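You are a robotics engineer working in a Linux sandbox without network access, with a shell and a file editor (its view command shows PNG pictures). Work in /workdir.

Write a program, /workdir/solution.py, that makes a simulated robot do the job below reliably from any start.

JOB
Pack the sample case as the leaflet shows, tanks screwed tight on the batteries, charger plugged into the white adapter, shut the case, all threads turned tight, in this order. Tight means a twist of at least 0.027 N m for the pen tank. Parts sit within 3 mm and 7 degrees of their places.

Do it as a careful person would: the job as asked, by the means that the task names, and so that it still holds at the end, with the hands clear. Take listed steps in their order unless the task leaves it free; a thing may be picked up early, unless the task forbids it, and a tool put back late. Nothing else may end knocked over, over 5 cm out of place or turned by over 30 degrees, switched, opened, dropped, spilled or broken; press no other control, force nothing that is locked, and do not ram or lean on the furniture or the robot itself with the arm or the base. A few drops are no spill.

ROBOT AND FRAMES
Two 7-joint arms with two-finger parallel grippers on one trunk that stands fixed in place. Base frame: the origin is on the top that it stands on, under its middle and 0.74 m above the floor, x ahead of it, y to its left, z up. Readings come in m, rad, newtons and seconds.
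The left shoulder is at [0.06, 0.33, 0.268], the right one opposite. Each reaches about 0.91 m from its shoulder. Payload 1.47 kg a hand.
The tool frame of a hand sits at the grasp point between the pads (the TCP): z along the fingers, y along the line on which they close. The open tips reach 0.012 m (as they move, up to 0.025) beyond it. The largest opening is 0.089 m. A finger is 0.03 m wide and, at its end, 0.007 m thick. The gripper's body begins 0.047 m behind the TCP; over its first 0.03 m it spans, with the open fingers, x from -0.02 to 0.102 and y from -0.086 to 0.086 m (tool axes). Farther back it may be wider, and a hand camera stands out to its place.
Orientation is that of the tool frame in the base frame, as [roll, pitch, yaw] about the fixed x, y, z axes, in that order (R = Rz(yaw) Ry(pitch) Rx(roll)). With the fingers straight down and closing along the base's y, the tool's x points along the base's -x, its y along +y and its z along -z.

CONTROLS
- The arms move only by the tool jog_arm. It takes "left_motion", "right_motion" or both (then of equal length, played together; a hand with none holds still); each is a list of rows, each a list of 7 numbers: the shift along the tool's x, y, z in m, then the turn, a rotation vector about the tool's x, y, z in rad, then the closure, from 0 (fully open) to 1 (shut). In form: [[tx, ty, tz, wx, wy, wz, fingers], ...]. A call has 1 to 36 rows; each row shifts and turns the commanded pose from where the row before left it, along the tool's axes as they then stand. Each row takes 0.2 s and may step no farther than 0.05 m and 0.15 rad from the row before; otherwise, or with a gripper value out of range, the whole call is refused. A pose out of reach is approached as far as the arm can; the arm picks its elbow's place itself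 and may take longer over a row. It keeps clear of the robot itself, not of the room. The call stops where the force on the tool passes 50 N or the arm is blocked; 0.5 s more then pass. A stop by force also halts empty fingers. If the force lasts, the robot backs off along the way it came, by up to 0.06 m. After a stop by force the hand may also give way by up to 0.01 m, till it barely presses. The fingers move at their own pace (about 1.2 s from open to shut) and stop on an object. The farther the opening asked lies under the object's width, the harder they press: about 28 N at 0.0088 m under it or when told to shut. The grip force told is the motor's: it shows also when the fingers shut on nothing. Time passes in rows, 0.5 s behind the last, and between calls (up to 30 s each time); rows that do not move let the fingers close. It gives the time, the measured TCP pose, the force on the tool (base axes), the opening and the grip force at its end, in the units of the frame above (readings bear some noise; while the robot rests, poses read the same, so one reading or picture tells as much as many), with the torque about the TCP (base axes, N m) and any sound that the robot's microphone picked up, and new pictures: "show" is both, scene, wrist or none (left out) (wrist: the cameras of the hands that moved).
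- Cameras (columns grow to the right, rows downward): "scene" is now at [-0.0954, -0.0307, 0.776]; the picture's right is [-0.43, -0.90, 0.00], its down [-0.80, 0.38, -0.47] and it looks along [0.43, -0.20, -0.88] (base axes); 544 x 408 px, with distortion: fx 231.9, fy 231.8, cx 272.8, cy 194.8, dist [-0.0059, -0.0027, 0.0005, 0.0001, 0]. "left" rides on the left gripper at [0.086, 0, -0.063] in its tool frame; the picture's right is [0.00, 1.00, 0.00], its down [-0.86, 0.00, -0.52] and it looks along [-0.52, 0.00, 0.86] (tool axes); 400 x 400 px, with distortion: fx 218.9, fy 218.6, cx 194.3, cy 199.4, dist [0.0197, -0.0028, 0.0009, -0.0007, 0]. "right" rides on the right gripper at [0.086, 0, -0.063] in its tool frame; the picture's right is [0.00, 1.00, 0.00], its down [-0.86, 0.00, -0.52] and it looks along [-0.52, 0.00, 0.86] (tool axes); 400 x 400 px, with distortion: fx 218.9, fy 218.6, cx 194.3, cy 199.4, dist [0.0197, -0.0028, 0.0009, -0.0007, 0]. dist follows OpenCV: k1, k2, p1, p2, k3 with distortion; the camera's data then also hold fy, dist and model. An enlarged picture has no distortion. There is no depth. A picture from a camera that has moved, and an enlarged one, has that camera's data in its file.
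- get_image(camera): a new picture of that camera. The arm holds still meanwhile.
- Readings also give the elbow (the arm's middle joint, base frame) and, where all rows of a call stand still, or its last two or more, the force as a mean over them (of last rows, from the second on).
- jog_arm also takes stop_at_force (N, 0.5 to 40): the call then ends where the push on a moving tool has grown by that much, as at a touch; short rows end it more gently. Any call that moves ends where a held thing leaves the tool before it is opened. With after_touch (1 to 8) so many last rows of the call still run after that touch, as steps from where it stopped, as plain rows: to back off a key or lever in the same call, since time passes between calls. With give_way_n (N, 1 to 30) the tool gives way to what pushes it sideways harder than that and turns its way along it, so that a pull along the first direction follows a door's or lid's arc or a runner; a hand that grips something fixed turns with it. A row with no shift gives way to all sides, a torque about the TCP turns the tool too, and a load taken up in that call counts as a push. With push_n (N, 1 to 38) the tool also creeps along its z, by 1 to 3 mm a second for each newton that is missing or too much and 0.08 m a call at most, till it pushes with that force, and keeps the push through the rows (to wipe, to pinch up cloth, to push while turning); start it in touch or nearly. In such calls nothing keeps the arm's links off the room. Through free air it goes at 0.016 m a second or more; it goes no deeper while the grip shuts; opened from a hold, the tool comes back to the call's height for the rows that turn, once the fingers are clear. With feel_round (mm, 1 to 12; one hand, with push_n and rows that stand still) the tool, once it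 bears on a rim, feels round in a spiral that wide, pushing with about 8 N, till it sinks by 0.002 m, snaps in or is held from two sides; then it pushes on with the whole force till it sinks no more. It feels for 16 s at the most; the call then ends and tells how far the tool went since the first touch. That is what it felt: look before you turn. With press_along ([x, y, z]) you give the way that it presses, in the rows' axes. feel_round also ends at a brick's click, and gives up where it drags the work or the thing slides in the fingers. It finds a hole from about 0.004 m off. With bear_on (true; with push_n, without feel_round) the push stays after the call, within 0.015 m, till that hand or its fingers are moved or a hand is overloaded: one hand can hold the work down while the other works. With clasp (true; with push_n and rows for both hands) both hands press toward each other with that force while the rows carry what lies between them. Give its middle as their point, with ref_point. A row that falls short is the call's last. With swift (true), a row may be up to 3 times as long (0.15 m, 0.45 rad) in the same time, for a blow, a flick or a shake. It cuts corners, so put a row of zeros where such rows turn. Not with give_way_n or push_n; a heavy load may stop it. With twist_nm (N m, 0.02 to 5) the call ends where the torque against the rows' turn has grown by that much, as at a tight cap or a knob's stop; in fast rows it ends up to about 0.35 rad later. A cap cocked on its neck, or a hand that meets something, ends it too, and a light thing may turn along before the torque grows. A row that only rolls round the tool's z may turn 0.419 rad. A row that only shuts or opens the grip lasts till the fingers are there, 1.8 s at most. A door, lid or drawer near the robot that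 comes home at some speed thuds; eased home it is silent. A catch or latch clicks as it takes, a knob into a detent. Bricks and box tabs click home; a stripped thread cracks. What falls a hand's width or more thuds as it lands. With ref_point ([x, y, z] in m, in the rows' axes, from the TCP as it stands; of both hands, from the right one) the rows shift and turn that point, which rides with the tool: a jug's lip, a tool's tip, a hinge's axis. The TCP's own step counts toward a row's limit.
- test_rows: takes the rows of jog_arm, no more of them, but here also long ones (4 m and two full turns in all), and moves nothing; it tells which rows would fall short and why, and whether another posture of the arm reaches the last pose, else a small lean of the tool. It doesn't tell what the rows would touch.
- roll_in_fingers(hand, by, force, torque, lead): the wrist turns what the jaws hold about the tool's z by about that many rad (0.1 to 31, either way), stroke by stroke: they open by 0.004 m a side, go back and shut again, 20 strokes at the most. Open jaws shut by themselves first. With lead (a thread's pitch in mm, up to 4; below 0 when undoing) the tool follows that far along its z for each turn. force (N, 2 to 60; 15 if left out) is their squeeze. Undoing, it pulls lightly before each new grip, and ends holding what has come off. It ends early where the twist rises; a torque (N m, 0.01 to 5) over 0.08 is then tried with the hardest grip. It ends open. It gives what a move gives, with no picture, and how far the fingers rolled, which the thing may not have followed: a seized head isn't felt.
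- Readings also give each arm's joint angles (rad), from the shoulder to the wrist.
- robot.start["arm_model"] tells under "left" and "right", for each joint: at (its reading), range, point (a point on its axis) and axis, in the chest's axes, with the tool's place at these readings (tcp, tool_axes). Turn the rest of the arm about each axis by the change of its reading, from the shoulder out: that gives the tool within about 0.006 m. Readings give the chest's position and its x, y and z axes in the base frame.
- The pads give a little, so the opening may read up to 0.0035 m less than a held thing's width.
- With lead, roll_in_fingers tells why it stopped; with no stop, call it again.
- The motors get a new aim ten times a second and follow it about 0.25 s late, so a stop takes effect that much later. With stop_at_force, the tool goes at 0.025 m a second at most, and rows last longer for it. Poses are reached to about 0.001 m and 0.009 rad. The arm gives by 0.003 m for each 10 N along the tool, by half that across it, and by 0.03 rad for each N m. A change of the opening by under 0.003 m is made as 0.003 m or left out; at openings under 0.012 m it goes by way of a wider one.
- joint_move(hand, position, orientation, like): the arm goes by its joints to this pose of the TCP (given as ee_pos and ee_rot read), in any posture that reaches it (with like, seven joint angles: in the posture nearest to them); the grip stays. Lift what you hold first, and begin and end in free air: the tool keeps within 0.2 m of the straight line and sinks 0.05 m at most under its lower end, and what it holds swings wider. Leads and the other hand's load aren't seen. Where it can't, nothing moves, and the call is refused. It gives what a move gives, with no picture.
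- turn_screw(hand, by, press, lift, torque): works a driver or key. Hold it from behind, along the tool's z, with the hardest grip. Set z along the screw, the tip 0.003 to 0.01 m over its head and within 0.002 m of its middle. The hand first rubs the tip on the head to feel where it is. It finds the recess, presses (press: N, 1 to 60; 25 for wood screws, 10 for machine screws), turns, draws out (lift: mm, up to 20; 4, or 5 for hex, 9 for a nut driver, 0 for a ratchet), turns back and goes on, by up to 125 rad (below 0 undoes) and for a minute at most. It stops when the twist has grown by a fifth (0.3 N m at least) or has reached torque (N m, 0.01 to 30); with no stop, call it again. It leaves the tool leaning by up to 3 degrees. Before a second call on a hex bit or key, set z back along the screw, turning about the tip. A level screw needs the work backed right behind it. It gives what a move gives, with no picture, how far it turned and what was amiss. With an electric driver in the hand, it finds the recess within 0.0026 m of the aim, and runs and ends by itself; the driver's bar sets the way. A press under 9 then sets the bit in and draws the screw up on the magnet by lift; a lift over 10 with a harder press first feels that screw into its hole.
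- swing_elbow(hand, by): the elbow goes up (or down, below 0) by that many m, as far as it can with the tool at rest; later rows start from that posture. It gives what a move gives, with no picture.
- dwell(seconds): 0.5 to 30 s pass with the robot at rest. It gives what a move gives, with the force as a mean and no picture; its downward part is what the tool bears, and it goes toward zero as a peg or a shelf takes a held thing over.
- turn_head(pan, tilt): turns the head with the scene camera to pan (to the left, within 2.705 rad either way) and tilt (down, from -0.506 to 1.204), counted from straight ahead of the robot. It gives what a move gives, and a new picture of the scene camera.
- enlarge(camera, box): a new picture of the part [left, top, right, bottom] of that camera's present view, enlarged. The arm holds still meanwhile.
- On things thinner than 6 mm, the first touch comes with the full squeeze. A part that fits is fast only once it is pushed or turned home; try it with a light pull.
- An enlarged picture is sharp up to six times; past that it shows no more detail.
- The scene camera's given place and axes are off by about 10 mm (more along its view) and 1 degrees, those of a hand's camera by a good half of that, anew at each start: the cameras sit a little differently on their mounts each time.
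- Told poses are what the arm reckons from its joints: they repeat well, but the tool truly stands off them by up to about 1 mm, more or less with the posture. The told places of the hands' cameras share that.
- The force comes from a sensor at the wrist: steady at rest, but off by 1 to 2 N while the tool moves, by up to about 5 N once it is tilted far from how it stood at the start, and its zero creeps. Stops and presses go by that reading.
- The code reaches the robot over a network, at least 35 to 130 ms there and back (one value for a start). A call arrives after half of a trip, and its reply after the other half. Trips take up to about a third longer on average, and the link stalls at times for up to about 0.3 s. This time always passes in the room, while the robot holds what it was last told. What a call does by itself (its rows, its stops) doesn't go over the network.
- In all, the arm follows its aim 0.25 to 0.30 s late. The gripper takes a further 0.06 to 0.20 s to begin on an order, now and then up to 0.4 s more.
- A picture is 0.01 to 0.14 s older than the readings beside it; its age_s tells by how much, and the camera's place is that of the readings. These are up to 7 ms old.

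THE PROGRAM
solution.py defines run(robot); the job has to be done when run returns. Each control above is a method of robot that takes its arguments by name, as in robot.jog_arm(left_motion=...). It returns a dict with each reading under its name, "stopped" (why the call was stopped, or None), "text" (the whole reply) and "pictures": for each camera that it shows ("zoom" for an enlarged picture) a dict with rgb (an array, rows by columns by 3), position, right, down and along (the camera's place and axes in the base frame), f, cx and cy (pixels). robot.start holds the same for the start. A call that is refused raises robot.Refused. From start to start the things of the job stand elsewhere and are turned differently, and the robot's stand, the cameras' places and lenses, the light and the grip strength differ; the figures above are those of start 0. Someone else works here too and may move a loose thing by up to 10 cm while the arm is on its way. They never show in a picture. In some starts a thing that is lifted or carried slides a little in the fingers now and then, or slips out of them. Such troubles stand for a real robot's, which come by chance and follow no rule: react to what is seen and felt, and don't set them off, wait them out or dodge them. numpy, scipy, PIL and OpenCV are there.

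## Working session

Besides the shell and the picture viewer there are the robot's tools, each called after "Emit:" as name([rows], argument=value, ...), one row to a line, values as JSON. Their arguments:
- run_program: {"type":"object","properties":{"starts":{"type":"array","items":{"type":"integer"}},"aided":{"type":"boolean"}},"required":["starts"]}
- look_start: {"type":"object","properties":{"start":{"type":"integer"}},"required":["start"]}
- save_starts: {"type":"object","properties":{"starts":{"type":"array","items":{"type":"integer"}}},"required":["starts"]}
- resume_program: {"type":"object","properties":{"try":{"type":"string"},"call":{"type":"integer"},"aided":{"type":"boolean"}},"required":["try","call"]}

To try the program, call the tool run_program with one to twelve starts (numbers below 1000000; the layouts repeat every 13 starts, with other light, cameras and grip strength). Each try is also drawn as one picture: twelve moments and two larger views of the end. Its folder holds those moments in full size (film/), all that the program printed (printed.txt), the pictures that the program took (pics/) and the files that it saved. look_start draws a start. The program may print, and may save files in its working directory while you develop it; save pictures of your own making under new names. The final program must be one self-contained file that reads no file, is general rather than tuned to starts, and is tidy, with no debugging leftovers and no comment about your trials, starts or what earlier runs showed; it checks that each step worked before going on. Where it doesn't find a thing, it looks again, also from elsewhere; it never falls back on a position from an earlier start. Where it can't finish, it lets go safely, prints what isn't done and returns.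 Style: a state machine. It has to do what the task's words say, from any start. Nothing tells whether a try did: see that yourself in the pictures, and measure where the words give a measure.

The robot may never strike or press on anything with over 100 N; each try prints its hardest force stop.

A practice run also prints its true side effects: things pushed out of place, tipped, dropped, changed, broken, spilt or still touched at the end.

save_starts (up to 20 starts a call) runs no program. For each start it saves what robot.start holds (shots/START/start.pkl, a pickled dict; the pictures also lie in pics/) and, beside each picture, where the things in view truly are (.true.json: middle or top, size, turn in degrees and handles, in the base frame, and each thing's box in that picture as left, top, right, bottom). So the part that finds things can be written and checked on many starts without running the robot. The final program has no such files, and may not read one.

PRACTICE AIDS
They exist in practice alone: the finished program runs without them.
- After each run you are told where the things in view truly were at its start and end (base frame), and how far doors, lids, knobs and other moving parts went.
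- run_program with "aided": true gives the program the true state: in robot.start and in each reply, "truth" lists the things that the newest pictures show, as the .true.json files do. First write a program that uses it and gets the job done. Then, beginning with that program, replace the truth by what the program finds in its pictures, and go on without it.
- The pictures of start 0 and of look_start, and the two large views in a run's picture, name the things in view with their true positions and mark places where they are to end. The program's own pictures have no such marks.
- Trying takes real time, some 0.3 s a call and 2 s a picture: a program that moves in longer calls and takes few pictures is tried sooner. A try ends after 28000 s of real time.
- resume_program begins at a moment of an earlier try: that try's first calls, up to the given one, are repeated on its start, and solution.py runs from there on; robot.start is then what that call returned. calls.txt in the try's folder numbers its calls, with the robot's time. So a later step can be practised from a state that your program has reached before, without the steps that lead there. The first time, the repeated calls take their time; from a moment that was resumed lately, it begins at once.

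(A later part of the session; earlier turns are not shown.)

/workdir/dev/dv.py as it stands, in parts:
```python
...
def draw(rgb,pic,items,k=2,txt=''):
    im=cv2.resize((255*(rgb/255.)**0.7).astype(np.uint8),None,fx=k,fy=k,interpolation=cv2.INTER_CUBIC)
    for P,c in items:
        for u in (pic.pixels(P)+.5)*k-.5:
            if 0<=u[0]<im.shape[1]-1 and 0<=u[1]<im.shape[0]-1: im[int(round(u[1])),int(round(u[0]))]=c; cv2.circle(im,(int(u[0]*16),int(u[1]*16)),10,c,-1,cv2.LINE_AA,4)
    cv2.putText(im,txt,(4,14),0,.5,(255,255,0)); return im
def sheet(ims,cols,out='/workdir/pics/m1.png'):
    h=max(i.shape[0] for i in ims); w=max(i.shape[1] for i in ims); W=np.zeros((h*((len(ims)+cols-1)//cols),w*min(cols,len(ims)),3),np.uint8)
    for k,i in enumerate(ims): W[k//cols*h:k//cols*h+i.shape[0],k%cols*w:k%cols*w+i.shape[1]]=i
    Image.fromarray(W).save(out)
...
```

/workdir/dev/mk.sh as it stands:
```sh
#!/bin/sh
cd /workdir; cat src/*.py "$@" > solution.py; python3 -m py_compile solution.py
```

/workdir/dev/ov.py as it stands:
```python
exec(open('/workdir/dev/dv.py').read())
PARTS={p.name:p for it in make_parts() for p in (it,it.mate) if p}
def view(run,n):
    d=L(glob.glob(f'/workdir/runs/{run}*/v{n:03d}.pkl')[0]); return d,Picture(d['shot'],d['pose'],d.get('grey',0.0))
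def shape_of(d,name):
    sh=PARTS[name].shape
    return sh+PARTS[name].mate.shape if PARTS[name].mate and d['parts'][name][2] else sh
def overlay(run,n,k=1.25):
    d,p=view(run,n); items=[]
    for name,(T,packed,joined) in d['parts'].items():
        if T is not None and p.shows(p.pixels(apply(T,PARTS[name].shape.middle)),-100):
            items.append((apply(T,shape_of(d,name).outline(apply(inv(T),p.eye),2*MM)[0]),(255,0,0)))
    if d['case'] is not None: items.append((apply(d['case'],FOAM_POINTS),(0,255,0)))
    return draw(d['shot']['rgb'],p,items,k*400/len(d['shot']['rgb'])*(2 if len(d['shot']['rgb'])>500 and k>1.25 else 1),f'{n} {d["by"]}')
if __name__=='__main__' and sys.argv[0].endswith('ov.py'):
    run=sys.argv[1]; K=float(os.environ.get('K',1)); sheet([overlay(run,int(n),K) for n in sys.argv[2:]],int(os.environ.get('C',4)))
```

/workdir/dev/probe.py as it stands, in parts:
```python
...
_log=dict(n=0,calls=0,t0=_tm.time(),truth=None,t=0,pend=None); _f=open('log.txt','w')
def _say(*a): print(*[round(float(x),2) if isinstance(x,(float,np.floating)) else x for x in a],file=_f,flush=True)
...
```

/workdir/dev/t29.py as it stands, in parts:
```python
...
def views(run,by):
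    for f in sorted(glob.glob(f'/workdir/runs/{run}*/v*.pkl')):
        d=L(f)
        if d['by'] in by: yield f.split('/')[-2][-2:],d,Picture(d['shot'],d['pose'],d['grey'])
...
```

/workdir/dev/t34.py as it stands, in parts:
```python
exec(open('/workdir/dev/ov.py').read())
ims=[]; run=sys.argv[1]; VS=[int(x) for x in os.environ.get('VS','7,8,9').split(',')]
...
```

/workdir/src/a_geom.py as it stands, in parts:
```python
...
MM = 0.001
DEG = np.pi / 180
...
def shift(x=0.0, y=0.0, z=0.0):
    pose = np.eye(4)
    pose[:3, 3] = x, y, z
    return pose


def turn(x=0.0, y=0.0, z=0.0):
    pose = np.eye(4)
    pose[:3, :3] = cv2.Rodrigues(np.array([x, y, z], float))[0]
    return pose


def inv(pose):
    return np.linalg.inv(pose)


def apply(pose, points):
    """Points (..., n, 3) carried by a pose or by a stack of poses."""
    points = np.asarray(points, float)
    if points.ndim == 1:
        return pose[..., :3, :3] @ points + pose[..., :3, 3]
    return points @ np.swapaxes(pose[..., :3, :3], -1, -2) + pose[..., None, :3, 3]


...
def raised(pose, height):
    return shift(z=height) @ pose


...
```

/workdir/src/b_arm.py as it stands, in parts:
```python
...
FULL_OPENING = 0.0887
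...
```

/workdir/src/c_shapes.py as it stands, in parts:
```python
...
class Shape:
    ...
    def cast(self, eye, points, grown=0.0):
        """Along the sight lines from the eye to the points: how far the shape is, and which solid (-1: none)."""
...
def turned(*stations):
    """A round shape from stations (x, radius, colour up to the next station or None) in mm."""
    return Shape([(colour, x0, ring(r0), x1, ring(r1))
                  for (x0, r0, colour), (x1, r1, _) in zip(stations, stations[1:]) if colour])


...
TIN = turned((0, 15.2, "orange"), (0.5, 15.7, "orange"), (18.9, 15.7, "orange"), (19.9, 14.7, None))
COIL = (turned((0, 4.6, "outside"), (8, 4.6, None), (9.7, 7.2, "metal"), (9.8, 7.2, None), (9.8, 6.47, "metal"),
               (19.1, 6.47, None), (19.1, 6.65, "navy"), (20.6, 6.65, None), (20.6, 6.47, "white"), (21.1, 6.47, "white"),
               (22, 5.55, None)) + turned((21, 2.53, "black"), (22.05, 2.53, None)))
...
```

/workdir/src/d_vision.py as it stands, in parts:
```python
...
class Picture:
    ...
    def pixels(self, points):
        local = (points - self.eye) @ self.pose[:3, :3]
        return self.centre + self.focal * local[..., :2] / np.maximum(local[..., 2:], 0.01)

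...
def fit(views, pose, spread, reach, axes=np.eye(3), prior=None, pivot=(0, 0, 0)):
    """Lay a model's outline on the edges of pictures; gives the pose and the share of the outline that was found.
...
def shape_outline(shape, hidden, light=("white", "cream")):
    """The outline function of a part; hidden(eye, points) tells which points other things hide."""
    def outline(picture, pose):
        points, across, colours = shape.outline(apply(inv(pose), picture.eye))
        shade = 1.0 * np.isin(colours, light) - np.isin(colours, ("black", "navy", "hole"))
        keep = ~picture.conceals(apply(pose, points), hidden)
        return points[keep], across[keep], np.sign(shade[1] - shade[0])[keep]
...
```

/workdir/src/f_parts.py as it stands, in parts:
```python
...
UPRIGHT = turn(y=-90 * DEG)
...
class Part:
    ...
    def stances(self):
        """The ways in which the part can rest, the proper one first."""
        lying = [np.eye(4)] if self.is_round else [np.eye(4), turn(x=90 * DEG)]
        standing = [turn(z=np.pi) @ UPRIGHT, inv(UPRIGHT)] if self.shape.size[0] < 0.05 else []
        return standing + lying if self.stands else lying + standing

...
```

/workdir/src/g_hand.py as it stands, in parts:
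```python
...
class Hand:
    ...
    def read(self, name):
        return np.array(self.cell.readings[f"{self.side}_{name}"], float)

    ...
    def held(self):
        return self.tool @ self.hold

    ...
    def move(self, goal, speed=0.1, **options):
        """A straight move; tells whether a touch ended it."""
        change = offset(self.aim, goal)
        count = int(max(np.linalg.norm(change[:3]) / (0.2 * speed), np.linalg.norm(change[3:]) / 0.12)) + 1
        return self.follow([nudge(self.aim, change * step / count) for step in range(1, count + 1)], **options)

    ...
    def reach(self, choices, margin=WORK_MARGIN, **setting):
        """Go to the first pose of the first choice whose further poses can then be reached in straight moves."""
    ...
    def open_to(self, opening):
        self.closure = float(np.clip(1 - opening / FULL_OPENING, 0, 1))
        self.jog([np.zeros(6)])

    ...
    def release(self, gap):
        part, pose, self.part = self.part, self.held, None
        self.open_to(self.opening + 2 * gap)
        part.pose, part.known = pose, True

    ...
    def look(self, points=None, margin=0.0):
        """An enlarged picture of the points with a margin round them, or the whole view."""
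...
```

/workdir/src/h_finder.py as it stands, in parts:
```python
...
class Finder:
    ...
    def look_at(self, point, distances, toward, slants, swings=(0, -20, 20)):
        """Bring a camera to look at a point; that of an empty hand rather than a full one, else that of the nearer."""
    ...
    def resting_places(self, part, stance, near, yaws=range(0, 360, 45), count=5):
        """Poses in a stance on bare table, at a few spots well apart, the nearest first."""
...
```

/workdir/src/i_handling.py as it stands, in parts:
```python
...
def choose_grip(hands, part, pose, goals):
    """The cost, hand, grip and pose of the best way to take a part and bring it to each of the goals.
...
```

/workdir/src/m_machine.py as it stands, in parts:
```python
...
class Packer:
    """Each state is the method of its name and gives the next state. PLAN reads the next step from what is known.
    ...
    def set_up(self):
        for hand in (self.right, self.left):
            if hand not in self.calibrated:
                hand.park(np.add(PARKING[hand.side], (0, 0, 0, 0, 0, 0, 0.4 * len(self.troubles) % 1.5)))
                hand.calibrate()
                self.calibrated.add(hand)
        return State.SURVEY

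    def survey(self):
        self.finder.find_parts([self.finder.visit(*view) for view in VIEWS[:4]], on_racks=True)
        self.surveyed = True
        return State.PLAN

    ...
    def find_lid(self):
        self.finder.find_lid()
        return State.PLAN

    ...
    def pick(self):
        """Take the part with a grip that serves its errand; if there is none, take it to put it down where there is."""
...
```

```bash
cd /workdir && for s in 41 51; do awk '/^PICK charger/{f=1} f{print} /^PICK red/{exit}' runs/034_start$s/log.txt | grep -v "   still" | cut -c1-130 | head -32; echo; done; grep -A4 OPEN_LID runs/034_start47/log.txt runs/034_start60/log.txt -h | cut -c1-120; grep -h "lid at" runs/034_start{47,60}/log.txt; grep -B8 -A3 "TROUBLE" runs/034_start60/log.txt | cut -c1-150
```

```text
PICK charger [call 296, t 521, real 776]
    v54 pick charger right 1 5.29
    v55 resting charger 0.96 0.71 [-0.43  1.13 -0.9   0.1   0.48 -0.75]
PLUG_IN charger [call 307, t 537, real 789]
    v56 resting white adapter 1.0 0.8 [-0.26 -0.33 -0.27  0.76  1.03 -0.41]
    v57 resting white adapter 0.93 0.84 [ 1.32  0.69  0.98 -1.21 -0.41 -0.03]
    v57    slid 0.99 [ 1.97  0.5  -0.9  -0.79 -0.33 -0.42]
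    v57 sight charger 0.99 [ 1.02 -1.89 -0.48 -0.05  0.47  0.83]
    v58 held charger 0.89 0.94 [ 0.65 -0.08 -0.98 -0.01  1.19 -0.12]
        true plug-in char [ 1.17 -0.02 -1.82] tilt 2 vs 1.49
    v58 resting white adapter 0.98 0.79 [-0.78 -0.65 -0.83  1.02  0.1  -0.05]
    v58 plug misfit [24.07  0.28 -1.32] [ 0.49 -1.59 -0.25]
    v58 entered [-7.13  0.84  0.01] [-0.1 -0.3  4.2]
    [326] heard snap
    v58 pushed [ 0.67  3.16 -0.77] [-1.3 -5.3 20. ] ['snap']
PLACE charger [call 327, t 566, real 817]
    v59 case 1.0 [-0.11 -0.18 -0.06 -0.03  0.12  0.06]
    v60 held charger 0.86 0.94 [-0.59  0.17  0.92  0.19  1.45  0.2 ]
        true plug-in char [ -9.76   0.14 -10.72] tilt 91 vs 89.98
    v61 held charger 0.94 0.95 [-0.03  0.02  0.84  0.2   1.47 -0.05]
        true plug-in char [ -9.49  -0.43 -11.2 ] tilt 91 vs 89.98
    v61 seat charger [0.26 0.19 6.48] [ 0.7 -0.6  0.1]
    v61 seat charger [0.11 0.63 7.78] [0.2 0.  1.4]
    v61 seat charger [ 1.64 -0.36  7.41] [0.3 0.1 0.3]
    v61 seat charger [ 0.47 -0.61  7.98] [0.4 0.2 0.6]
    v61 seat charger [ 0.05  1.22 11.38] [ 0.3 -0.1  0.8]
    v61 seat charger [-1.12 -0.03  7.45] [0.8 0.2 2. ]
    v61 seat charger [ 0.92 -0.13  6.31] [0.2 0.  0.1]
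  TROUBLE the charger does not go into its pocket [call 377]
RECOVER charger [call 377, t 624, real 883]
PLACE charger [call 379, t 627, real 888]
    v62 case 1.0 [-0.13 -0.21 -0.18 -0.03  0.09 -0.  ]

PICK charger [call 280, t 505, real 784]
    v46 pick charger left 0 2.91
    v47 resting charger 0.9 0.77 [ 1.56 -1.98 -0.93 -0.23  0.27 -0.52]
PLUG_IN charger [call 289, t 518, real 793]
    v48 resting white adapter 0.99 0.79 [ 0.48 -0.38  0.45  0.85  0.97  0.06]
    v49 resting white adapter 0.97 0.61 [-0.78 -0.27  0.27  0.34  0.43  3.18]
    v49    slid 0.94 [ 2.02  0.06 -1.05 -0.01  0.15 -0.17]
    v49 sight charger 0.94 [ 1.65 -1.45 -0.76 -0.01 -0.18  0.12]
    v49    adopted 2.18 0.15
    v50 held charger 0.84 0.84 [0.6  0.04 0.89 0.03 0.28 0.05]
        true plug-in char [ 0.08 -0.07  1.21] tilt 1 vs 1.15
    v50 resting white adapter 0.98 0.79 [ 0.79  0.25 -0.07 -0.2  -0.12 -3.18]
    v50 plug misfit [24.11  0.36 -1.85] [-1.53  0.68  0.04]
    v50 entered [-6.13  0.46 -0.12] [0.4 0.5 1.3]
    [309] heard snap
    v50 pushed [0.11 0.79 0.59] [0.2 0.1 3.6] ['snap']
PLACE charger [call 310, t 548, real 823]
    v51 case 1.0 [-0.06  0.58  0.38  0.05  0.   -0.07]
    v52 held charger 0.81 0.91 [-0.27  0.24  0.8  -0.13  0.53  0.26]
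        true plug-in char [-11.29  -0.23  -9.73] tilt 90 vs 89.98
    v53 held charger 0.78 0.9 [-0.05 -0.    0.79 -0.12  0.72  0.03]
        true plug-in char [-10.91  -0.02  -9.2 ] tilt 90 vs 89.98
    v53 seat charger [-0.34  0.25  6.73] [0.5 1.5 1.6]
    v53 seat charger [-0.51  0.07  9.02] [0.1 1.1 2.7]
    v53 seat charger [ 0.91 -0.21  8.79] [0.2 0.9 2.8]
    v53 seat charger [ 0.1  -1.14 12.23] [0.3 1.  1.9]
    v53 seat charger [-0.15  0.37  8.82] [0.4 1.  2.2]
    v53 seat charger [-1.2   0.07  9.63] [0.5 1.1 2.3]
    v53 seat charger [ 1.46 -0.14  7.23] [0.4 0.8 1.3]
  TROUBLE the charger does not go into its pocket [call 364]
RECOVER charger [call 364, t 604, real 882]
PLACE charger [call 366, t 608, real 885]

OPEN_LID  [call 56, t 90, real 287]
    v11 opened [ 0.6  0.3 -0.1]
SEARCH  [call 65, t 113, real 311]
    v12 case 0.99 [ 0.2  -1.08  0.18  0.06 -0.    0.1 ]
FIND_LID  [call 74, t 122, real 327]
--
OPEN_LID  [call 57, t 88, real 287]
    v11 opened [ 0.3 -0.5 -0.2]
SEARCH  [call 66, t 110, real 310]
    v12 case 0.99 [-0.71  1.14 -0.33 -0.07 -0.25  0.67]
FIND_LID  [call 75, t 119, real 327]
    v11 lid at 72.0 1.0
    v13 lid at 93.0 0.86
    v11 lid at 72.0 0.96
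    v13 lid at 93.0 0.92
    v75    still 0.96 [ 0.11 -0.01 -0.14  0.    0.05  0.  ]
    v75 held brown bottle 0.96 0.85 [-0.01 -0.01 -0.19  0.01  0.05  0.01]
        true tobacco samp [0.33 0.03 0.58] tilt 90 vs 89.96
    v75 seat brown bottle [ 0.24 -0.02 -0.27] [-0.3  0.5 -0.1]
    v76 seated brown bottle 0.91 0.86 [-0.07 -0.26 -0.02] [-0.    0.11  0.23]
PICK tin [call 454, t 727, real 971]
    v76 pick tin left 0 2.34
    v77 resting tin 0.98 1.0 [ 0.51 -0.32  3.23 -0.22 -0.7  -0.01]
  TROUBLE the left hand did not get hold of the tin [call 468]
RECOVER tin [call 468, t 748, real 985]
SEARCH tin [call 470, t 751, real 987]
    v78 find tin [0.82 0.8  0.2  0.18]
```

```bash
cd /workdir && awk '/^PICK coil 1/{f=1} f{print}' runs/034_start42/log.txt | cut -c1-150 | head -60
```

```text
PICK coil 1 [call 502, t 806, real 1093]
    v79 pick coil 1 left 1 2.45
    v80 resting coil 1 0.9 0.87 [-0.26 -0.58 -0.06 -0.08  0.62 -0.  ]
PLACE coil 1 [call 512, t 822, real 1109]
    [514] stop joint_move: stopped (left hand): the held thing left the tool; the commanded pose is now the measured one
  TROUBLE the coil 1 slipped out of the left hand [call 514]
RECOVER coil 1 [call 514, t 825, real 1113]
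SEARCH coil 1 [call 514, t 825, real 1113]
    v81 find coil 1 [0.32 0.26 0.26 0.15 0.13]
    v82 find coil 1 [0.28 0.22 0.21 0.21 0.18]
    v83 find coil 1 [0.4  0.33 0.29 0.23 0.17]
    v84 find coil 1 [0.49 0.33 0.27 0.19 0.19]
PINPOINT coil 1 [call 551, t 872, real 1176]
    v86 resting coil 1 0.86 0.41 [ -1.06   4.61  -6.74  -0.02   0.5  -17.8 ]
  TROUBLE the coil 1 is not where it was [call 564]
RECOVER coil 1 [call 564, t 904, real 1211]
SEARCH coil 1 [call 564, t 904, real 1211]
    v87 find coil 1 [0.47 0.32 0.21 0.13 0.11]
PINPOINT coil 1 [call 574, t 917, real 1227]
    v89 resting coil 1 0.22 0.27 [ -1.69 -17.91  -6.31  -3.44  17.16 -21.65]
  TROUBLE the coil 1 is not where it was [call 585]
RECOVER coil 1 [call 585, t 944, real 1260]
SEARCH coil 1 [call 585, t 944, real 1260]
    v90 find coil 1 [0.27 0.2  0.18 0.17 0.11]
    v91 find coil 1 [0.31 0.29 0.16 0.13 0.06]
    v92 find coil 1 [0.41 0.33 0.28 0.18 0.13]
    v93 find coil 1 [0.29 0.21 0.16 0.1  0.04]
    v94 find coil 1 [0.41 0.22 0.21 0.18 0.06]
    v95 find coil 1 [0.23 0.22 0.19 0.17 0.14]
    v96 find coil 1 [0.32 0.26 0.21 0.16 0.04]
    v97 find coil 1 [0.33 0.09 0.06 0.   0.  ]
  TROUBLE not found: coil 1 [call 659]
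RECOVER coil 1 [call 659, t 1031, real 1373]
SEARCH coil 1 [call 659, t 1031, real 1373]
    v98 find coil 1 [0.27 0.27 0.17 0.17 0.12]
    v99 find coil 1 [0.31 0.26 0.24 0.23 0.18]
    v100 find coil 1 [0.27 0.22 0.2  0.13 0.09]
    v101 find coil 1 [0.32 0.27 0.23 0.19 0.11]
    v102 find coil 1 [0.51 0.22 0.19 0.07 0.07]
PINPOINT coil 1 [call 703, t 1084, real 1438]
    v104 resting coil 1 0.54 0.42 [ 5.78 -0.39 -9.3  -0.14  0.04 20.2 ]
  TROUBLE the coil 1 is not where it was [call 710]
RECOVER coil 1 [call 710, t 1094, real 1448]
SEARCH coil 1 [call 710, t 1094, real 1448]
    v105 find coil 1 [0.25 0.24 0.14 0.05 0.  ]
    v106 find coil 1 [0.53 0.29 0.25 0.21 0.18]
PINPOINT coil 1 [call 725, t 1107, real 1469]
  TROUBLE no camera gets to the place [call 728]
    sample case [ -0.46  -0.74 -13.3 ] 84.0 0
    white pen battery [ 63.79 -72.07  -1.18] 174.0 90
    purple pen battery [ 32.42 -70.53  -1.26] 174.0 90
    tobacco sample bottle [ -39.69 -100.69   -0.45] -96.0 90
    menthol sample bottle [-39.91 -62.48  -0.43] -97.0 90
    vanilla sample bottle [-39.14 -24.16  -0.41] -96.0 90
    white mains adapter [-54.4   58.66   0.61] 84.0 90
    car adapter [28.65 80.98  0.82] 174.0 90
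    seal tin [-49.99 100.4    2.64] 85.0 0
    pen tank [63.12 -2.72 -1.14] -6.0 90
    pen tank [31.75 -1.18 -1.22] -6.0 90
    plug-in charger [-23.14  58.11   0.68] 84.0 90
```

```bash
cd /workdir && cat > /tmp/a.py <<'EOF'
exec(open('/workdir/dev/ov.py').read())
ims=[]
at=np.array([0.29,-0.096,0.007])
for n in (81,84,85,86,87,90,92,94):
    d,p=view('034_start42',n); u=p.pixels(at); r=int(p.focal*.045/np.linalg.norm(at-p.eye)); 
    rgb=d['shot']['rgb']; M=np.array([[100/r,0,100-u[0]*100/r],[0,100/r,100-u[1]*100/r]])
    im=cv2.warpAffine((255*(rgb/255.)**.7).astype(np.uint8),M,(200,200),flags=cv2.INTER_CUBIC); cv2.putText(im,str(n),(4,14),0,.5,(255,255,0)); ims.append(im)
a=np.hstack(ims)
b=np.hstack([cv2.resize(overlay('034_start42',n,1),(400,400)) for n in (84,85,86,103)])
c=np.hstack([overlay('034_start51',53,1),overlay('034_start41',61,1),overlay('034_start60',77,1),overlay('034_start51',54,1)])
Image.fromarray(np.vstack([a,b,c])).save('/workdir/pics/m1.png')
EOF
python3 /tmp/a.py; awk '/^PICK charger/{f=1} f{print} /^PICK red/{exit}' runs/034_start51/log.txt | grep -v "   still" | cut -c1-130 | tail -22
```

```text
    v56 seat charger [ 0.53 -0.52  6.5 ] [-0.1  1.   1.4]
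    v56 seat charger [ 0.37 -0.51  8.07] [0.1 1.2 3. ]
    v56 seat charger [0.71 0.07 8.73] [0.4 1.3 2.4]
    v56 seat charger [-0.47 -0.18  8.94] [0.5 1.4 2.2]
    v56 seat charger [ 1.93 -0.61  7.2 ] [0.  1.5 1.7]
  TROUBLE the charger does not go into its pocket [call 411]
RECOVER charger [call 411, t 653, real 941]
PUT_DOWN charger [call 413, t 657, real 945]
    v57 held charger 0.83 0.79 [0.03 0.01 0.   0.1  2.13 0.2 ]
        true plug-in char [-11.41  -0.18  -9.75] tilt 89 vs 89.8
PICK charger [call 419, t 666, real 954]
    v57 pick charger left 0 3.24
    v58 resting charger 0.96 0.85 [-1.41  0.26  0.3   0.08 -0.14 -0.03]
PLACE charger [call 427, t 675, real 961]
    v59 case 1.0 [ 0.07  0.16  0.5   0.01 -0.    0.15]
    v60 held charger 0.78 0.71 [-0.47  0.19 -1.61  0.11  0.08 -0.07]
        true plug-in char [-10.89   0.15 -10.39] tilt 89 vs 89.86
    v61 held charger 0.71 0.64 [-0.11  0.21 -1.47  0.11  1.34  0.15]
        true plug-in char [-10.46  -0.32 -11.1 ] tilt 89 vs 89.87
    v61 seat charger [0.08 0.14 3.69] [-0.1  1.4  1.6]
    v62 seated charger 0.85 0.67 [-0.56  0.    0.01] [-0.    0.01 -0.35]
PICK red bottle [call 443, t 692, real 979]
```

View /workdir/pics/m1.png

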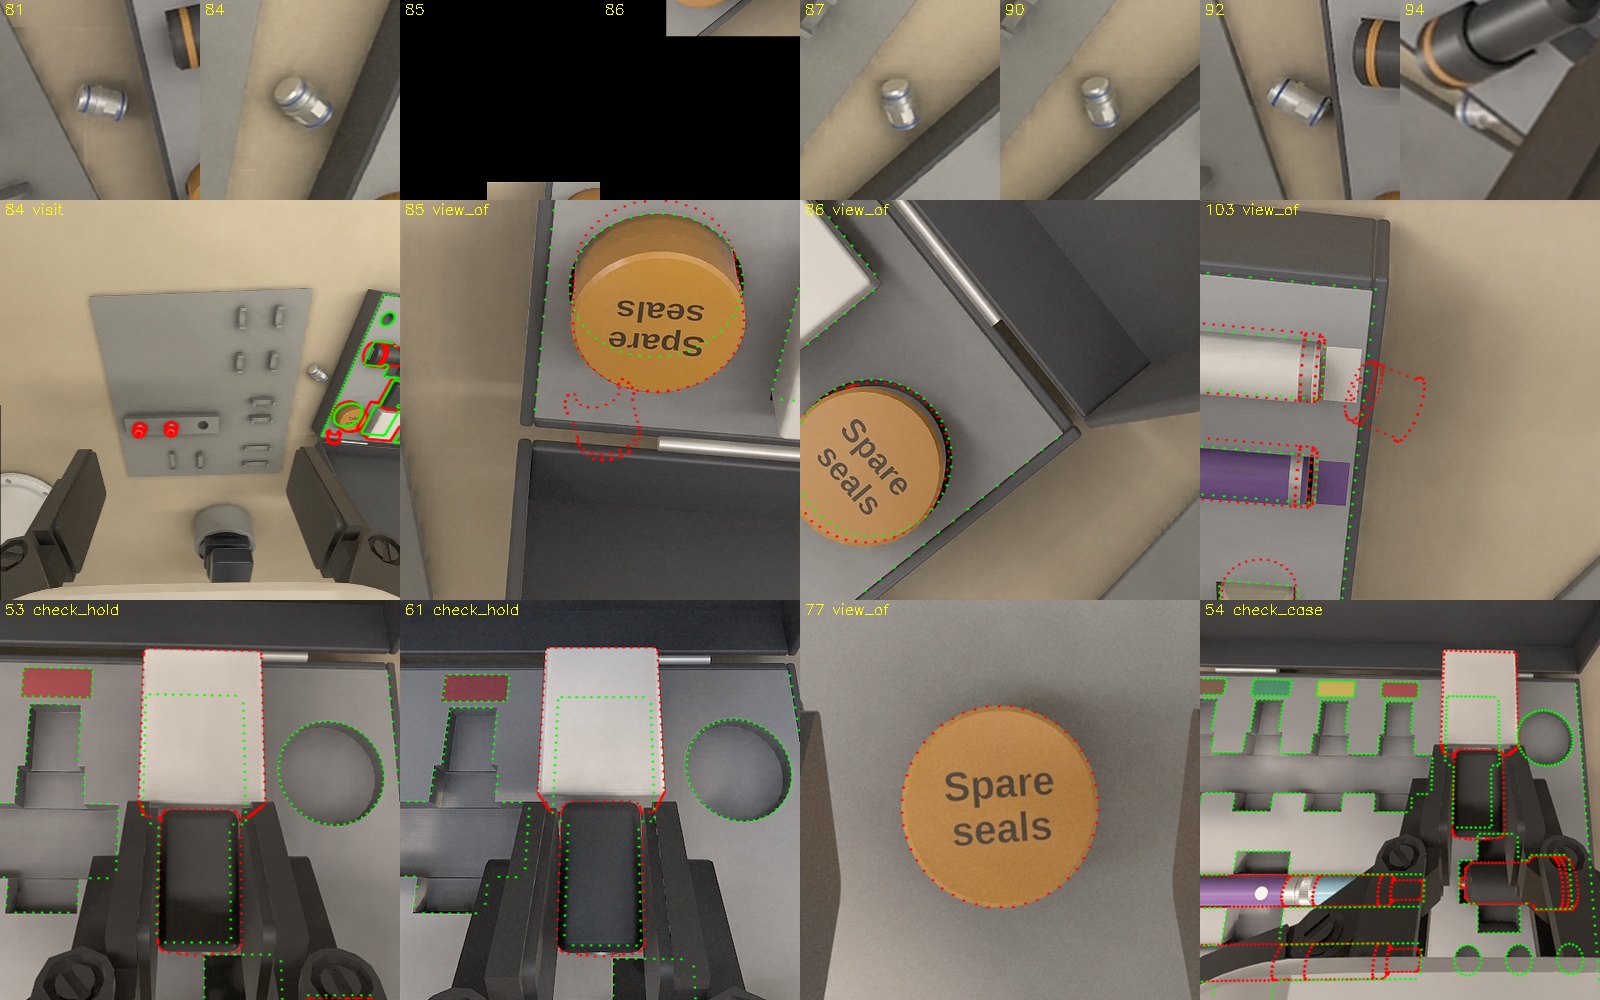

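```bash
cd /workdir && cat > dev/t36.py <<'EOF'
exec(open('/workdir/dev/ov.py').read())
from collections import defaultdict
R=defaultdict(list)
for run in sys.argv[1:]:
  for dd in sorted(glob.glob(f'/workdir/runs/{run}_start*')):
    import re
    txt=open(dd+'/log.txt').read(); seen=set(); first=None
    for m in re.finditer(r'v(\d+) pick (.*?) (left|right) .*\n\s+v(\d+) resting',txt):
        name=m.group(2)
        if name in seen: continue
        seen.add(name); d=L(dd+'/v%03d.pkl'%int(m.group(4)))
        if first is None: first=L(dd+'/v011.pkl')
        T=d['parts'][name][0]; T0=first['parts'][name][0]
        if T is None or T0 is None: continue
        P=PARTS[name]; c=apply(T,P.shape.middle); t=min(d['truth'],key=lambda t:np.linalg.norm(c-t['centre']))
        R[name.split()[-1] if name[-1] not in '123' else name[:4]].append(((apply(T0,P.shape.middle)[2]-P.height)*1e3,(c[2]-P.height)*1e3,np.linalg.norm((c-t['centre'])[:2])*1e3,np.degrees(np.arcsin(abs(T[2,0]))) ))
for k,v in R.items():
    v=np.array(v); print(k,len(v),'survey z',v[:,0].mean().round(2),v[:,0].std().round(2),'pick z',v[:,1].mean().round(2),v[:,1].std().round(2),v[:,1].min().round(1),v[:,1].max().round(1),'xy',v[:,2].mean().round(2),v[:,2].max().round(1),'tilt',v[:,3].std().round(2))
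EOF
python3 dev/t36.py 032 034; cat > /tmp/a.py <<'EOF'
exec(open('/workdir/dev/ov.py').read())
for n in (11,77,78,79,80,81):
    d,p=view('034_start60',n); print(n,d['by'],[(t['centre'],t.get('tilt')) for t in d['truth'] if 'tin' in t['name']], None if d['parts']['tin'][0] is None else apply(d['parts']['tin'][0],TIN.middle).round(4))
EOF
python3 /tmp/a.py; sed -n 455,470p runs/034_start60/calls.txt | tr '\n' ';'
```

```text
tank 32 survey z -0.23 0.23 pick z -0.04 0.34 -1.1 0.4 xy 0.55 1.3 tilt 0.11
battery 32 survey z -0.39 0.56 pick z -0.25 0.46 -1.1 0.6 xy 0.93 6.0 tilt 0.21
adapter 32 survey z -0.23 0.36 pick z -0.01 1.41 -7.1 1.2 xy 0.93 1.7 tilt 0.36
charger 16 survey z -0.65 1.15 pick z -1.08 0.37 -1.7 -0.4 xy 0.81 2.1 tilt 0.15
bottle 60 survey z -0.08 0.14 pick z 0.31 0.3 -0.2 1.1 xy 0.63 1.7 tilt 0.14
tin 15 survey z -0.14 0.3 pick z 2.96 0.4 2.1 3.5 xy 0.65 1.2 tilt 0.4
coil 43 survey z -0.1 0.08 pick z -0.41 0.23 -1.0 -0.0 xy 0.6 1.5 tilt 0.18
11 find_lid [([0.366, 0.076, 0.014], 0)] [0.3651 0.0756 0.0142]
77 view_of [([0.366, 0.076, 0.014], 0)] [0.3656 0.0753 0.0175]
78 visit [([0.344, 0.008, 0.014], 0)] [0.3444 0.0078 0.0168]
79 view_of [([0.344, 0.008, 0.014], 0)] [0.3444 0.0078 0.0168]
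80 view_of [([0.344, 0.008, 0.014], 0)] [0.3433 0.0077 0.0144]
81 view_of [([0.344, 0.008, 0.014], 0)] [0.3438 0.0074 0.0175]
455 729.7 s joint_move;456 731.8 s joint_move;457 734.0 s joint_move;458 735.4 s jog_arm;459 737.2 s joint_move;460 739.0 s joint_move;461 740.8 s joint_move;462 740.9 s enlarge;463 742.0 s jog_arm;464 742.8 s jog_arm;465 743.6 s jog_arm;466 745.2 s jog_arm;467 746.6 s jog_arm;468 748.0 s jog_arm;469 748.8 s jog_arm;470 751.4 s jog_arm;
```

```bash
cd /workdir && cat > /tmp/a.py <<'EOF'
exec(open('/workdir/dev/t29.py').read())
ims=[]
at=np.array([0.29,-0.096,0.007])
for n in (81,92,87):
    d,p=view('034_start42',n); u=p.pixels(at); r=p.focal*.02/np.linalg.norm(at-p.eye); 
    rgb=d['shot']['rgb']; M=np.array([[160/r,0,160-u[0]*160/r],[0,160/r,160-u[1]*160/r]])
    im=cv2.warpAffine(rgb,M,(320,320),flags=cv2.INTER_CUBIC); ims.append(im); print(r)
k=0
for s,d,p in views('034_start46',('check_hold',)):
    nm=d['hands'][d['side']][2]
    if nm=='coil 1':
        T=d['parts'][nm][0]; ims.append(draw(d['shot']['rgb'],p,[(apply(T,COIL.outline(apply(inv(T),p.eye),2*MM)[0]),(255,0,0))] if k else [],.8)); k+=1
sheet(ims,5)
EOF
python3 /tmp/a.py; ls dev/e*.py; grep -l "Cell(" dev/e*.py; sed -n 1,25p dev/e6.py | cut -c1-200
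```

```text
29.328392695640687
28.128113310616495
30.451024791060505
dev/e1.py
dev/e2.py
dev/e3.py
dev/e4.py
dev/e5.py
dev/e6.py
dev/e7.py
dev/e8.py
dev/ed.py
dev/e2.py
dev/e3.py
dev/e4.py
dev/e5.py
dev/e6.py
def run(robot):
    c=Cell(robot); Lh,Rh=c.hands['left'],c.hands['right']
    for h in(Rh,Lh): c.park(h); h.calibrate()
    for h,pts in((Lh,[(0.26,0.05)]),(Rh,[(0.24,-0.55),(0.29,-0.25)])):
        h.open_to(FULL_OPENING)
        for x,y in pts:
            _log['job']='whole'
            h.reach([h.viewing((x,y,0.02),0.32,D*DEG,S*DEG)] for S in(30,40) for D in(0,-20,20)); p=h.look(); _truth(_log['truth'],c)
            for n,q in c.parts.items():
                if q.pose is not None and abs(q.pose[1,3]-y)<.2 and y!=-.25:
                    _log['job']=n; h.look(apply(q.pose,[q.shape.middle]),.055)
        if h is Lh: c.park(h)
    _log['job']='case'; p=Rh.look(apply(c.case,RIM_POINTS),.02); c.measure_case(Rh,p)
    print([t for t in _log['truth'] if 'case' in t['name']])
    h=Rh; h.open_to(0); A=c.lid_angle
    for lean in (20,30,10,40):
        P=lambda a,g=0: lid_pusher(c,a,lean*DEG,g)
        T=P(A,.018); arc=[P(a*DEG) for a in range(96,5,-3)]
        pl=h.planner(); ob=pl.boxes; pl.boxes=ROOM
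        f=pl.postures([raised(T,.05),T]+arc[::4]+[P(0)],WORK_MARGIN); print('lean',lean,[round(x[0],1) for x in f[:2]])
        if f: break
    h.travel(raised(T,.05),f[0][1]); h.look()
    F=lambda: ((h.read('wrist_force')-f0)@c.case[:3,:3]); f0=h.read('wrist_force')
    h.glide(T,.04,stop_at_force=5)
    for k,g in enumerate(arc):
```

View /workdir/pics/m1.png

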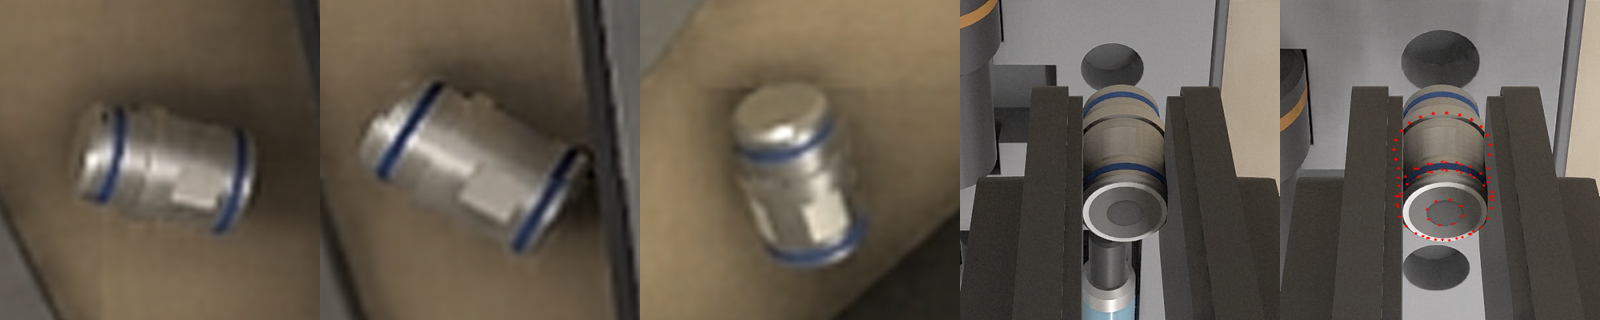

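```bash
cd /workdir
cat > dev/e9.py <<'EOF'
def run(robot):
    m=Packer(robot); c=m.cell; m.set_up(); m.survey(); m.find_lid()
    R=np.random.default_rng(int(abs(c.case[0,3])*1e5))
    for name,tip in (('coil 1',80),('coil 2',60),('coil 3',30),('tin',60)):
        p=m.part=m.item=next(q for q in c.items if q.name==name)
        try:
            cost,h,g,T=choose_grip([m.left],p,p.pose,[]); p.pose=T; pick(c,h,p,g)
            rests=list(m.finder.resting_places(p,p.stances()[0],np.array([.36,.2]),count=3))
            h.reach([[raised(r@turn(y=s*tip*DEG)@inv(h.hold),.05)] for r in rests for s in(1,-1)]+[[raised(r@inv(h.hold),.07)] for r in rests])
            at=h.held[:3,3]; h.release(.01); h.open_to(FULL_OPENING); h.move(raised(h.aim,.08)); h.look()
            t=min((t for t in _log['truth'] if name[:3] in t['name']),key=lambda t:np.linalg.norm((t['centre']-at)[:2])); _say(name,t)
            p.pose=shift(*t['centre'])@turn(z=np.radians(t['yaw']+90))@shift(*-p.shape.middle)
            for sl,sw in ((3,0),(40,0),(40,70)):
                h=m.finder.look_at(np.array(t['centre']),(.17,.22),sw*DEG,(sl,sl+8),(0,-20,20,-120)); h.look(np.array([t['centre']]),.025)
        except Trouble as e: _say(name,e)
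EOF
dev/mk.sh dev/probe.py dev/e9.py
```

```text
(no output)
```

Emit:
run_program(starts=[42], aided=true)

```text
start 42: the program ran to its end; ended at 212 s after 144 calls; force stops 0; side effects: sc tin on the floor; picture: runs/035_start42/film.png
truly, at the start (base frame, m): sample case middle [0.281, -0.243, 0.013], turned 84.0 degrees; white pen battery middle [0.332, -0.58, 0.02], turned 152.0 degrees; purple pen battery middle [0.288, -0.557, 0.02], turned 152.0 degrees; menthol sample bottle middle [0.214, -0.461, 0.02], turned -118.0 degrees; white mains adapter middle [0.162, -0.039, 0.02], turned 92.0 degrees; car adapter middle [0.153, 0.06, 0.02], turned -178.0 degrees; spare coil middle [0.221, 0.039, 0.02], turned 92.0 degrees; spare coil middle [0.22, 0.079, 0.02], turned 92.0 degrees; spare coil middle [0.218, 0.119, 0.02], turned 92.0 degrees; seal tin middle [0.307, 0.097, 0.014], turned 92.0 degrees; pen tank middle [0.356, -0.013, 0.02], turned -178.0 degrees; pen tank middle [0.306, -0.015, 0.02], turned -178.0 degrees; plug-in charger middle [0.236, -0.036, 0.02], turned 92.0 degrees; parts board middle [0.249, 0.04, 0.009], turned 92.0 degrees; sample case lid middle [0.16, -0.229, 0.112], turned to 100.0 degrees (shut 0.0, open 100.0)
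truly, at the end (base frame, m): sample case middle [0.281, -0.243, 0.013], turned 84.0 degrees; white pen battery middle [0.332, -0.58, 0.02], turned 152.0 degrees; purple pen battery middle [0.288, -0.557, 0.02], turned 152.0 degrees; menthol sample bottle middle [0.214, -0.461, 0.02], turned -118.0 degrees; vanilla sample bottle middle [0.143, -0.593, 0.02], turned -118.0 degrees; cherry sample bottle middle [0.19, -0.505, 0.02], turned -118.0 degrees; white mains adapter middle [0.162, -0.038, 0.02], turned 92.0 degrees; car adapter middle [0.153, 0.061, 0.02], turned -178.0 degrees; spare coil middle [0.337, 0.201, 0.011], turned 87.0 degrees; spare coil middle [0.319, 0.201, 0.007], turned 77.0 degrees; spare coil middle [0.424, 0.223, 0.011], turned 130.0 degrees; seal tin middle [0.667, 0.127, -0.618], turned 103.0 degrees; pen tank middle [0.356, -0.013, 0.02], turned -178.0 degrees; pen tank middle [0.306, -0.015, 0.02], turned -178.0 degrees; plug-in charger middle [0.236, -0.036, 0.02], turned 92.0 degrees; parts board middle [0.249, 0.04, 0.009], turned 92.0 degrees
truly, parts that move: sample case lid turns from 0 (shut) to 100 (open) degrees: 100 at the start, 100 to 100 on the way, 100 at the end
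```

```bash
cd /workdir && grep -E "^(coil|tin)" runs/035_start42/log.txt | cut -c1-200; cat > /tmp/a.py <<'EOF'
exec(open('/workdir/dev/ov.py').read())
ims=[]
for f in sorted(glob.glob('/workdir/runs/035_start42/v*.pkl'))[11:]:
    d=L(f)
    if d['shot']['f']>600 and d['by']=='run' and len(ims)<9: ims.append(draw(d['shot']['rgb'][60:340,60:340],None,[],1.1,str(d['n'])))
sheet(ims,5)
EOF
python3 /tmp/a.py; sed -n 1,200p dev/dims.py | cut -c1-180 | head -30
```

```text
coil 1 the left hand is out of reach: row 4 (row 4: joint 1, 7 at its end (1 is at the shoulder); short by 0.014 m and 0.0 rad)
coil 2 {'name': 'spare coil', 'centre': [0.337, 0.201, 0.011], 'size': [0.014, 0.014, 0.021], 'yaw': 87.0, 'tilt': 180, 'foot_top_z': [0.0, 0.021]}
coil 3 the left hand was stopped: stopped in row 5 (left hand): the arm was blocked (forearm on something outside); the commanded pose is now the measured one
tin the tin slipped out of the left hand
exec(open('/workdir/dev/ov.py').read().split("if __name__")[0])
from scipy.spatial import cKDTree
from scipy.optimize import least_squares
def blk(c,x0,x1,hy,hz,r):
    st=[(r*(1-np.cos(a)),r*(1-np.sin(a))) for a in np.radians([12,45,78])]
    sec=lambda k: ring(hy-k,hz-k,r-k); S=[(x0+a,sec(b)) for a,b in st]+[(x1-a,sec(b)) for a,b in st[::-1]]
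    return Shape([(c,a,s,b,t) for (a,s),(b,t) in zip(S,S[1:])])
M=dict(
tank=(dict(st=4.5,sr=2.9,c0=1,r=7,a=9,b=41.5,e=48,c1=1.5,mr=4.5,L=63,c2=.7),lambda st,sr,c0,r,a,b,e,c1,mr,L,c2: turned((-st,sr-.9,'metal'),(-st+.9,sr,'metal'),(0,sr,None),(0,r-c0,'
battery=(dict(L=82,c=1.5,a=77,b=6,r=7,c0=.5),lambda L,c,a,b,r,c0: turned((-L,r-c,'metal'),(-L+c,r,'metal'),(-a,r,'purple'),(-b,r,'metal'),(-c0,r,'metal'),(0,r-c0,None)),[('015_star
bottle=(dict(c=1.5,r=9.5,a=4,b=37,s=40,t=42.5,cr=7.25,u=59,L=62,er=5.5),lambda c,r,a,b,s,t,cr,u,L,er: turned((0,r-c,'cream'),(c,r,'cream'),(a,r,'red'),(b,r,'cream'),(s,r,'cream'),(
car=(dict(c=1.5,R=12.5,a=5,b=8,h=20.5,r=9.8,s=52.5,t=56,tr=7,pr=2,L=59),lambda c,R,a,b,h,r,s,t,tr,pr,L: turned((0,R-c,'black'),(c,R,'black'),(a,R,'orange'),(b,R,'black'),(h-1,R,'bl
charger=(dict(L=33,hy=10,hz=6.5,r=2.5,R=5.5,dr=3.3,pl=10,py=6,pz=2.25),lambda L,hy,hz,r,R,dr,pl,py,pz: blk('black',-L,0,hy,hz,r)+turned((-L-.4,R,'metal'),(-L+1,R,None))+turned((-L-
tin=(dict(r=16,h=20,c=1),lambda r,h,c: turned((0,r-.5,'orange'),(.5,r,'orange'),(h-c,r,'orange'),(h,r-c,None)),[('015_start7',n) for n in range(39,44)]),
coil=(dict(r=6.3,a=18.9,b=20.3,c=.8,dr=2.5,f1=9,fr=7.25,nr=6.5),lambda r,a,b,c,dr,f1,fr,nr: turned((f1-.1,fr,'metal'),(f1,fr,None),(f1,r,'metal'),(a,r,None),(a,nr,'navy'),(b,nr,Non
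def calib(key):
    p0,mk,vs=M[key]; names=list(p0); x=np.array([p0[k] for k in names],float); V=[]
    for run,n in vs:
        d,p=view(run,n); T=d['parts'][d['job']][0]; mid=apply(T,PARTS[d['job']].shape.middle)
        if key not in('tin','coil'): T=frame(T[:3,3]*(1,1,0)+(0,0,.02),T[:3,0]*(1,1,0),UP)
        else: T=shift(*T[:2,3],.004 if key=='tin' else .009)@UPRIGHT
        V.append([d,p,T,T.copy()])
    for it,reach in enumerate((1,.5,.3,.3,.3)):
        S=mk(*x); E=[]
        for v in V:
            d,p,T,T0=v; o=shape_outline(S,lambda e,P: hidden_by_fingers(d['tool'],d['opening'],e,P))
            T,q=fit([(p,o)],T,[3*MM,3*MM,.4*MM,.004,.004,.05],reach*MM,pivot=S.middle,prior=T0); v[2]=T
            P,A,B=o(p,T); dens=p.focal/np.linalg.norm(T[:3,3]-p.eye); E.append((*p.edges(apply(T,P),A@T[:3,:3].T,B,max(2,reach*MM*dens)),dens*MM,q))
        def res(x,k,T):
            p=V[k][1]; P,A,_=x.outline(apply(inv(T),p.eye),.4*MM); u=p.pixels(apply(T,P)); px,n,w,dn,_=E[k]
```

View /workdir/pics/m1.png

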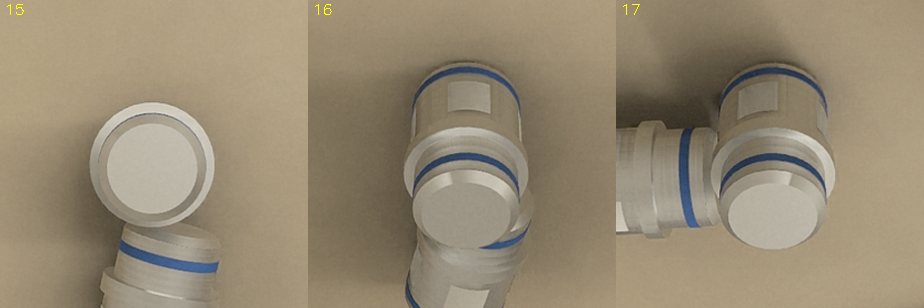

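```bash
cd /workdir && cat > /tmp/a.py <<'EOF'
exec(open('/workdir/dev/ov.py').read())
C=turned((0.5,4.55,'metal'),(1.4,5.5,'metal'),(3.9,5.5,None),(3.9,5.68,'navy'),(5.3,5.68,None),(5.3,5.5,'metal'),(7.7,5.5,None),(7.7,6.7,'flange'),(8.1,7.15,'flange'),(9.4,7.15,'flange'),(9.8,6.8,None),(9.8,6.47,'metal'),(19.1,6.47,None),(19.1,6.65,'navy'),(20.6,6.65,None),(20.6,6.47,'white'),(21.1,6.47,'white'),(22,5.55,None))
ims=[]; V=[view('035_start42',n) for n in (15,16,17)]
no=lambda e,P: np.zeros(len(P),bool)
T=shift(.337,.201,.0218)@inv(UPRIGHT)
T,s=fit([(p,shape_outline(C,no,())) for d,p in V],T,[3*MM]*3+[.01]*3,1.5*MM,pivot=C.middle); print(T[:3,3],s)
best=None
for sg in (0,np.pi):
  U=shift(.319,.201,.007)@turn(z=np.radians(77-90)+sg)@shift(-.011)
  U,s=fit([(p,shape_outline(C,lambda e,P: C.cast(apply(inv(T),e),apply(inv(T),P))[0]<9,())) for d,p in V],U,[3*MM]*3+[.1]*3,1.5*MM,pivot=C.middle); print(apply(U,C.middle),U[:3,0],s)
  if best is None or s>best[0]: best=s,U
U=best[1]
for d,p in V:
    ims.append(draw(d['shot']['rgb'],p,[(apply(X,C.outline(apply(inv(X),p.eye),1.5*MM)[0]),(255,0,0)) for X in (T,U)],2)[100:780,100:640] if d['n']<17 else draw(d['shot']['rgb'],p,[(apply(X,C.outline(apply(inv(X),p.eye),1.5*MM)[0]),(255,0,0)) for X in (T,U)],2)[100:780,0:540])
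sheet(ims,3)
EOF
python3 /tmp/a.py
```

```text
[0.3367 0.2015 0.0222] 0.6199524940617577
[0.3195 0.2011 0.0078] [ 0.9584 -0.2853  0.0037] 0.37570093457943926
[0.319  0.2006 0.0073] [-0.9805  0.1924 -0.041 ] 0.49223946784922396
```

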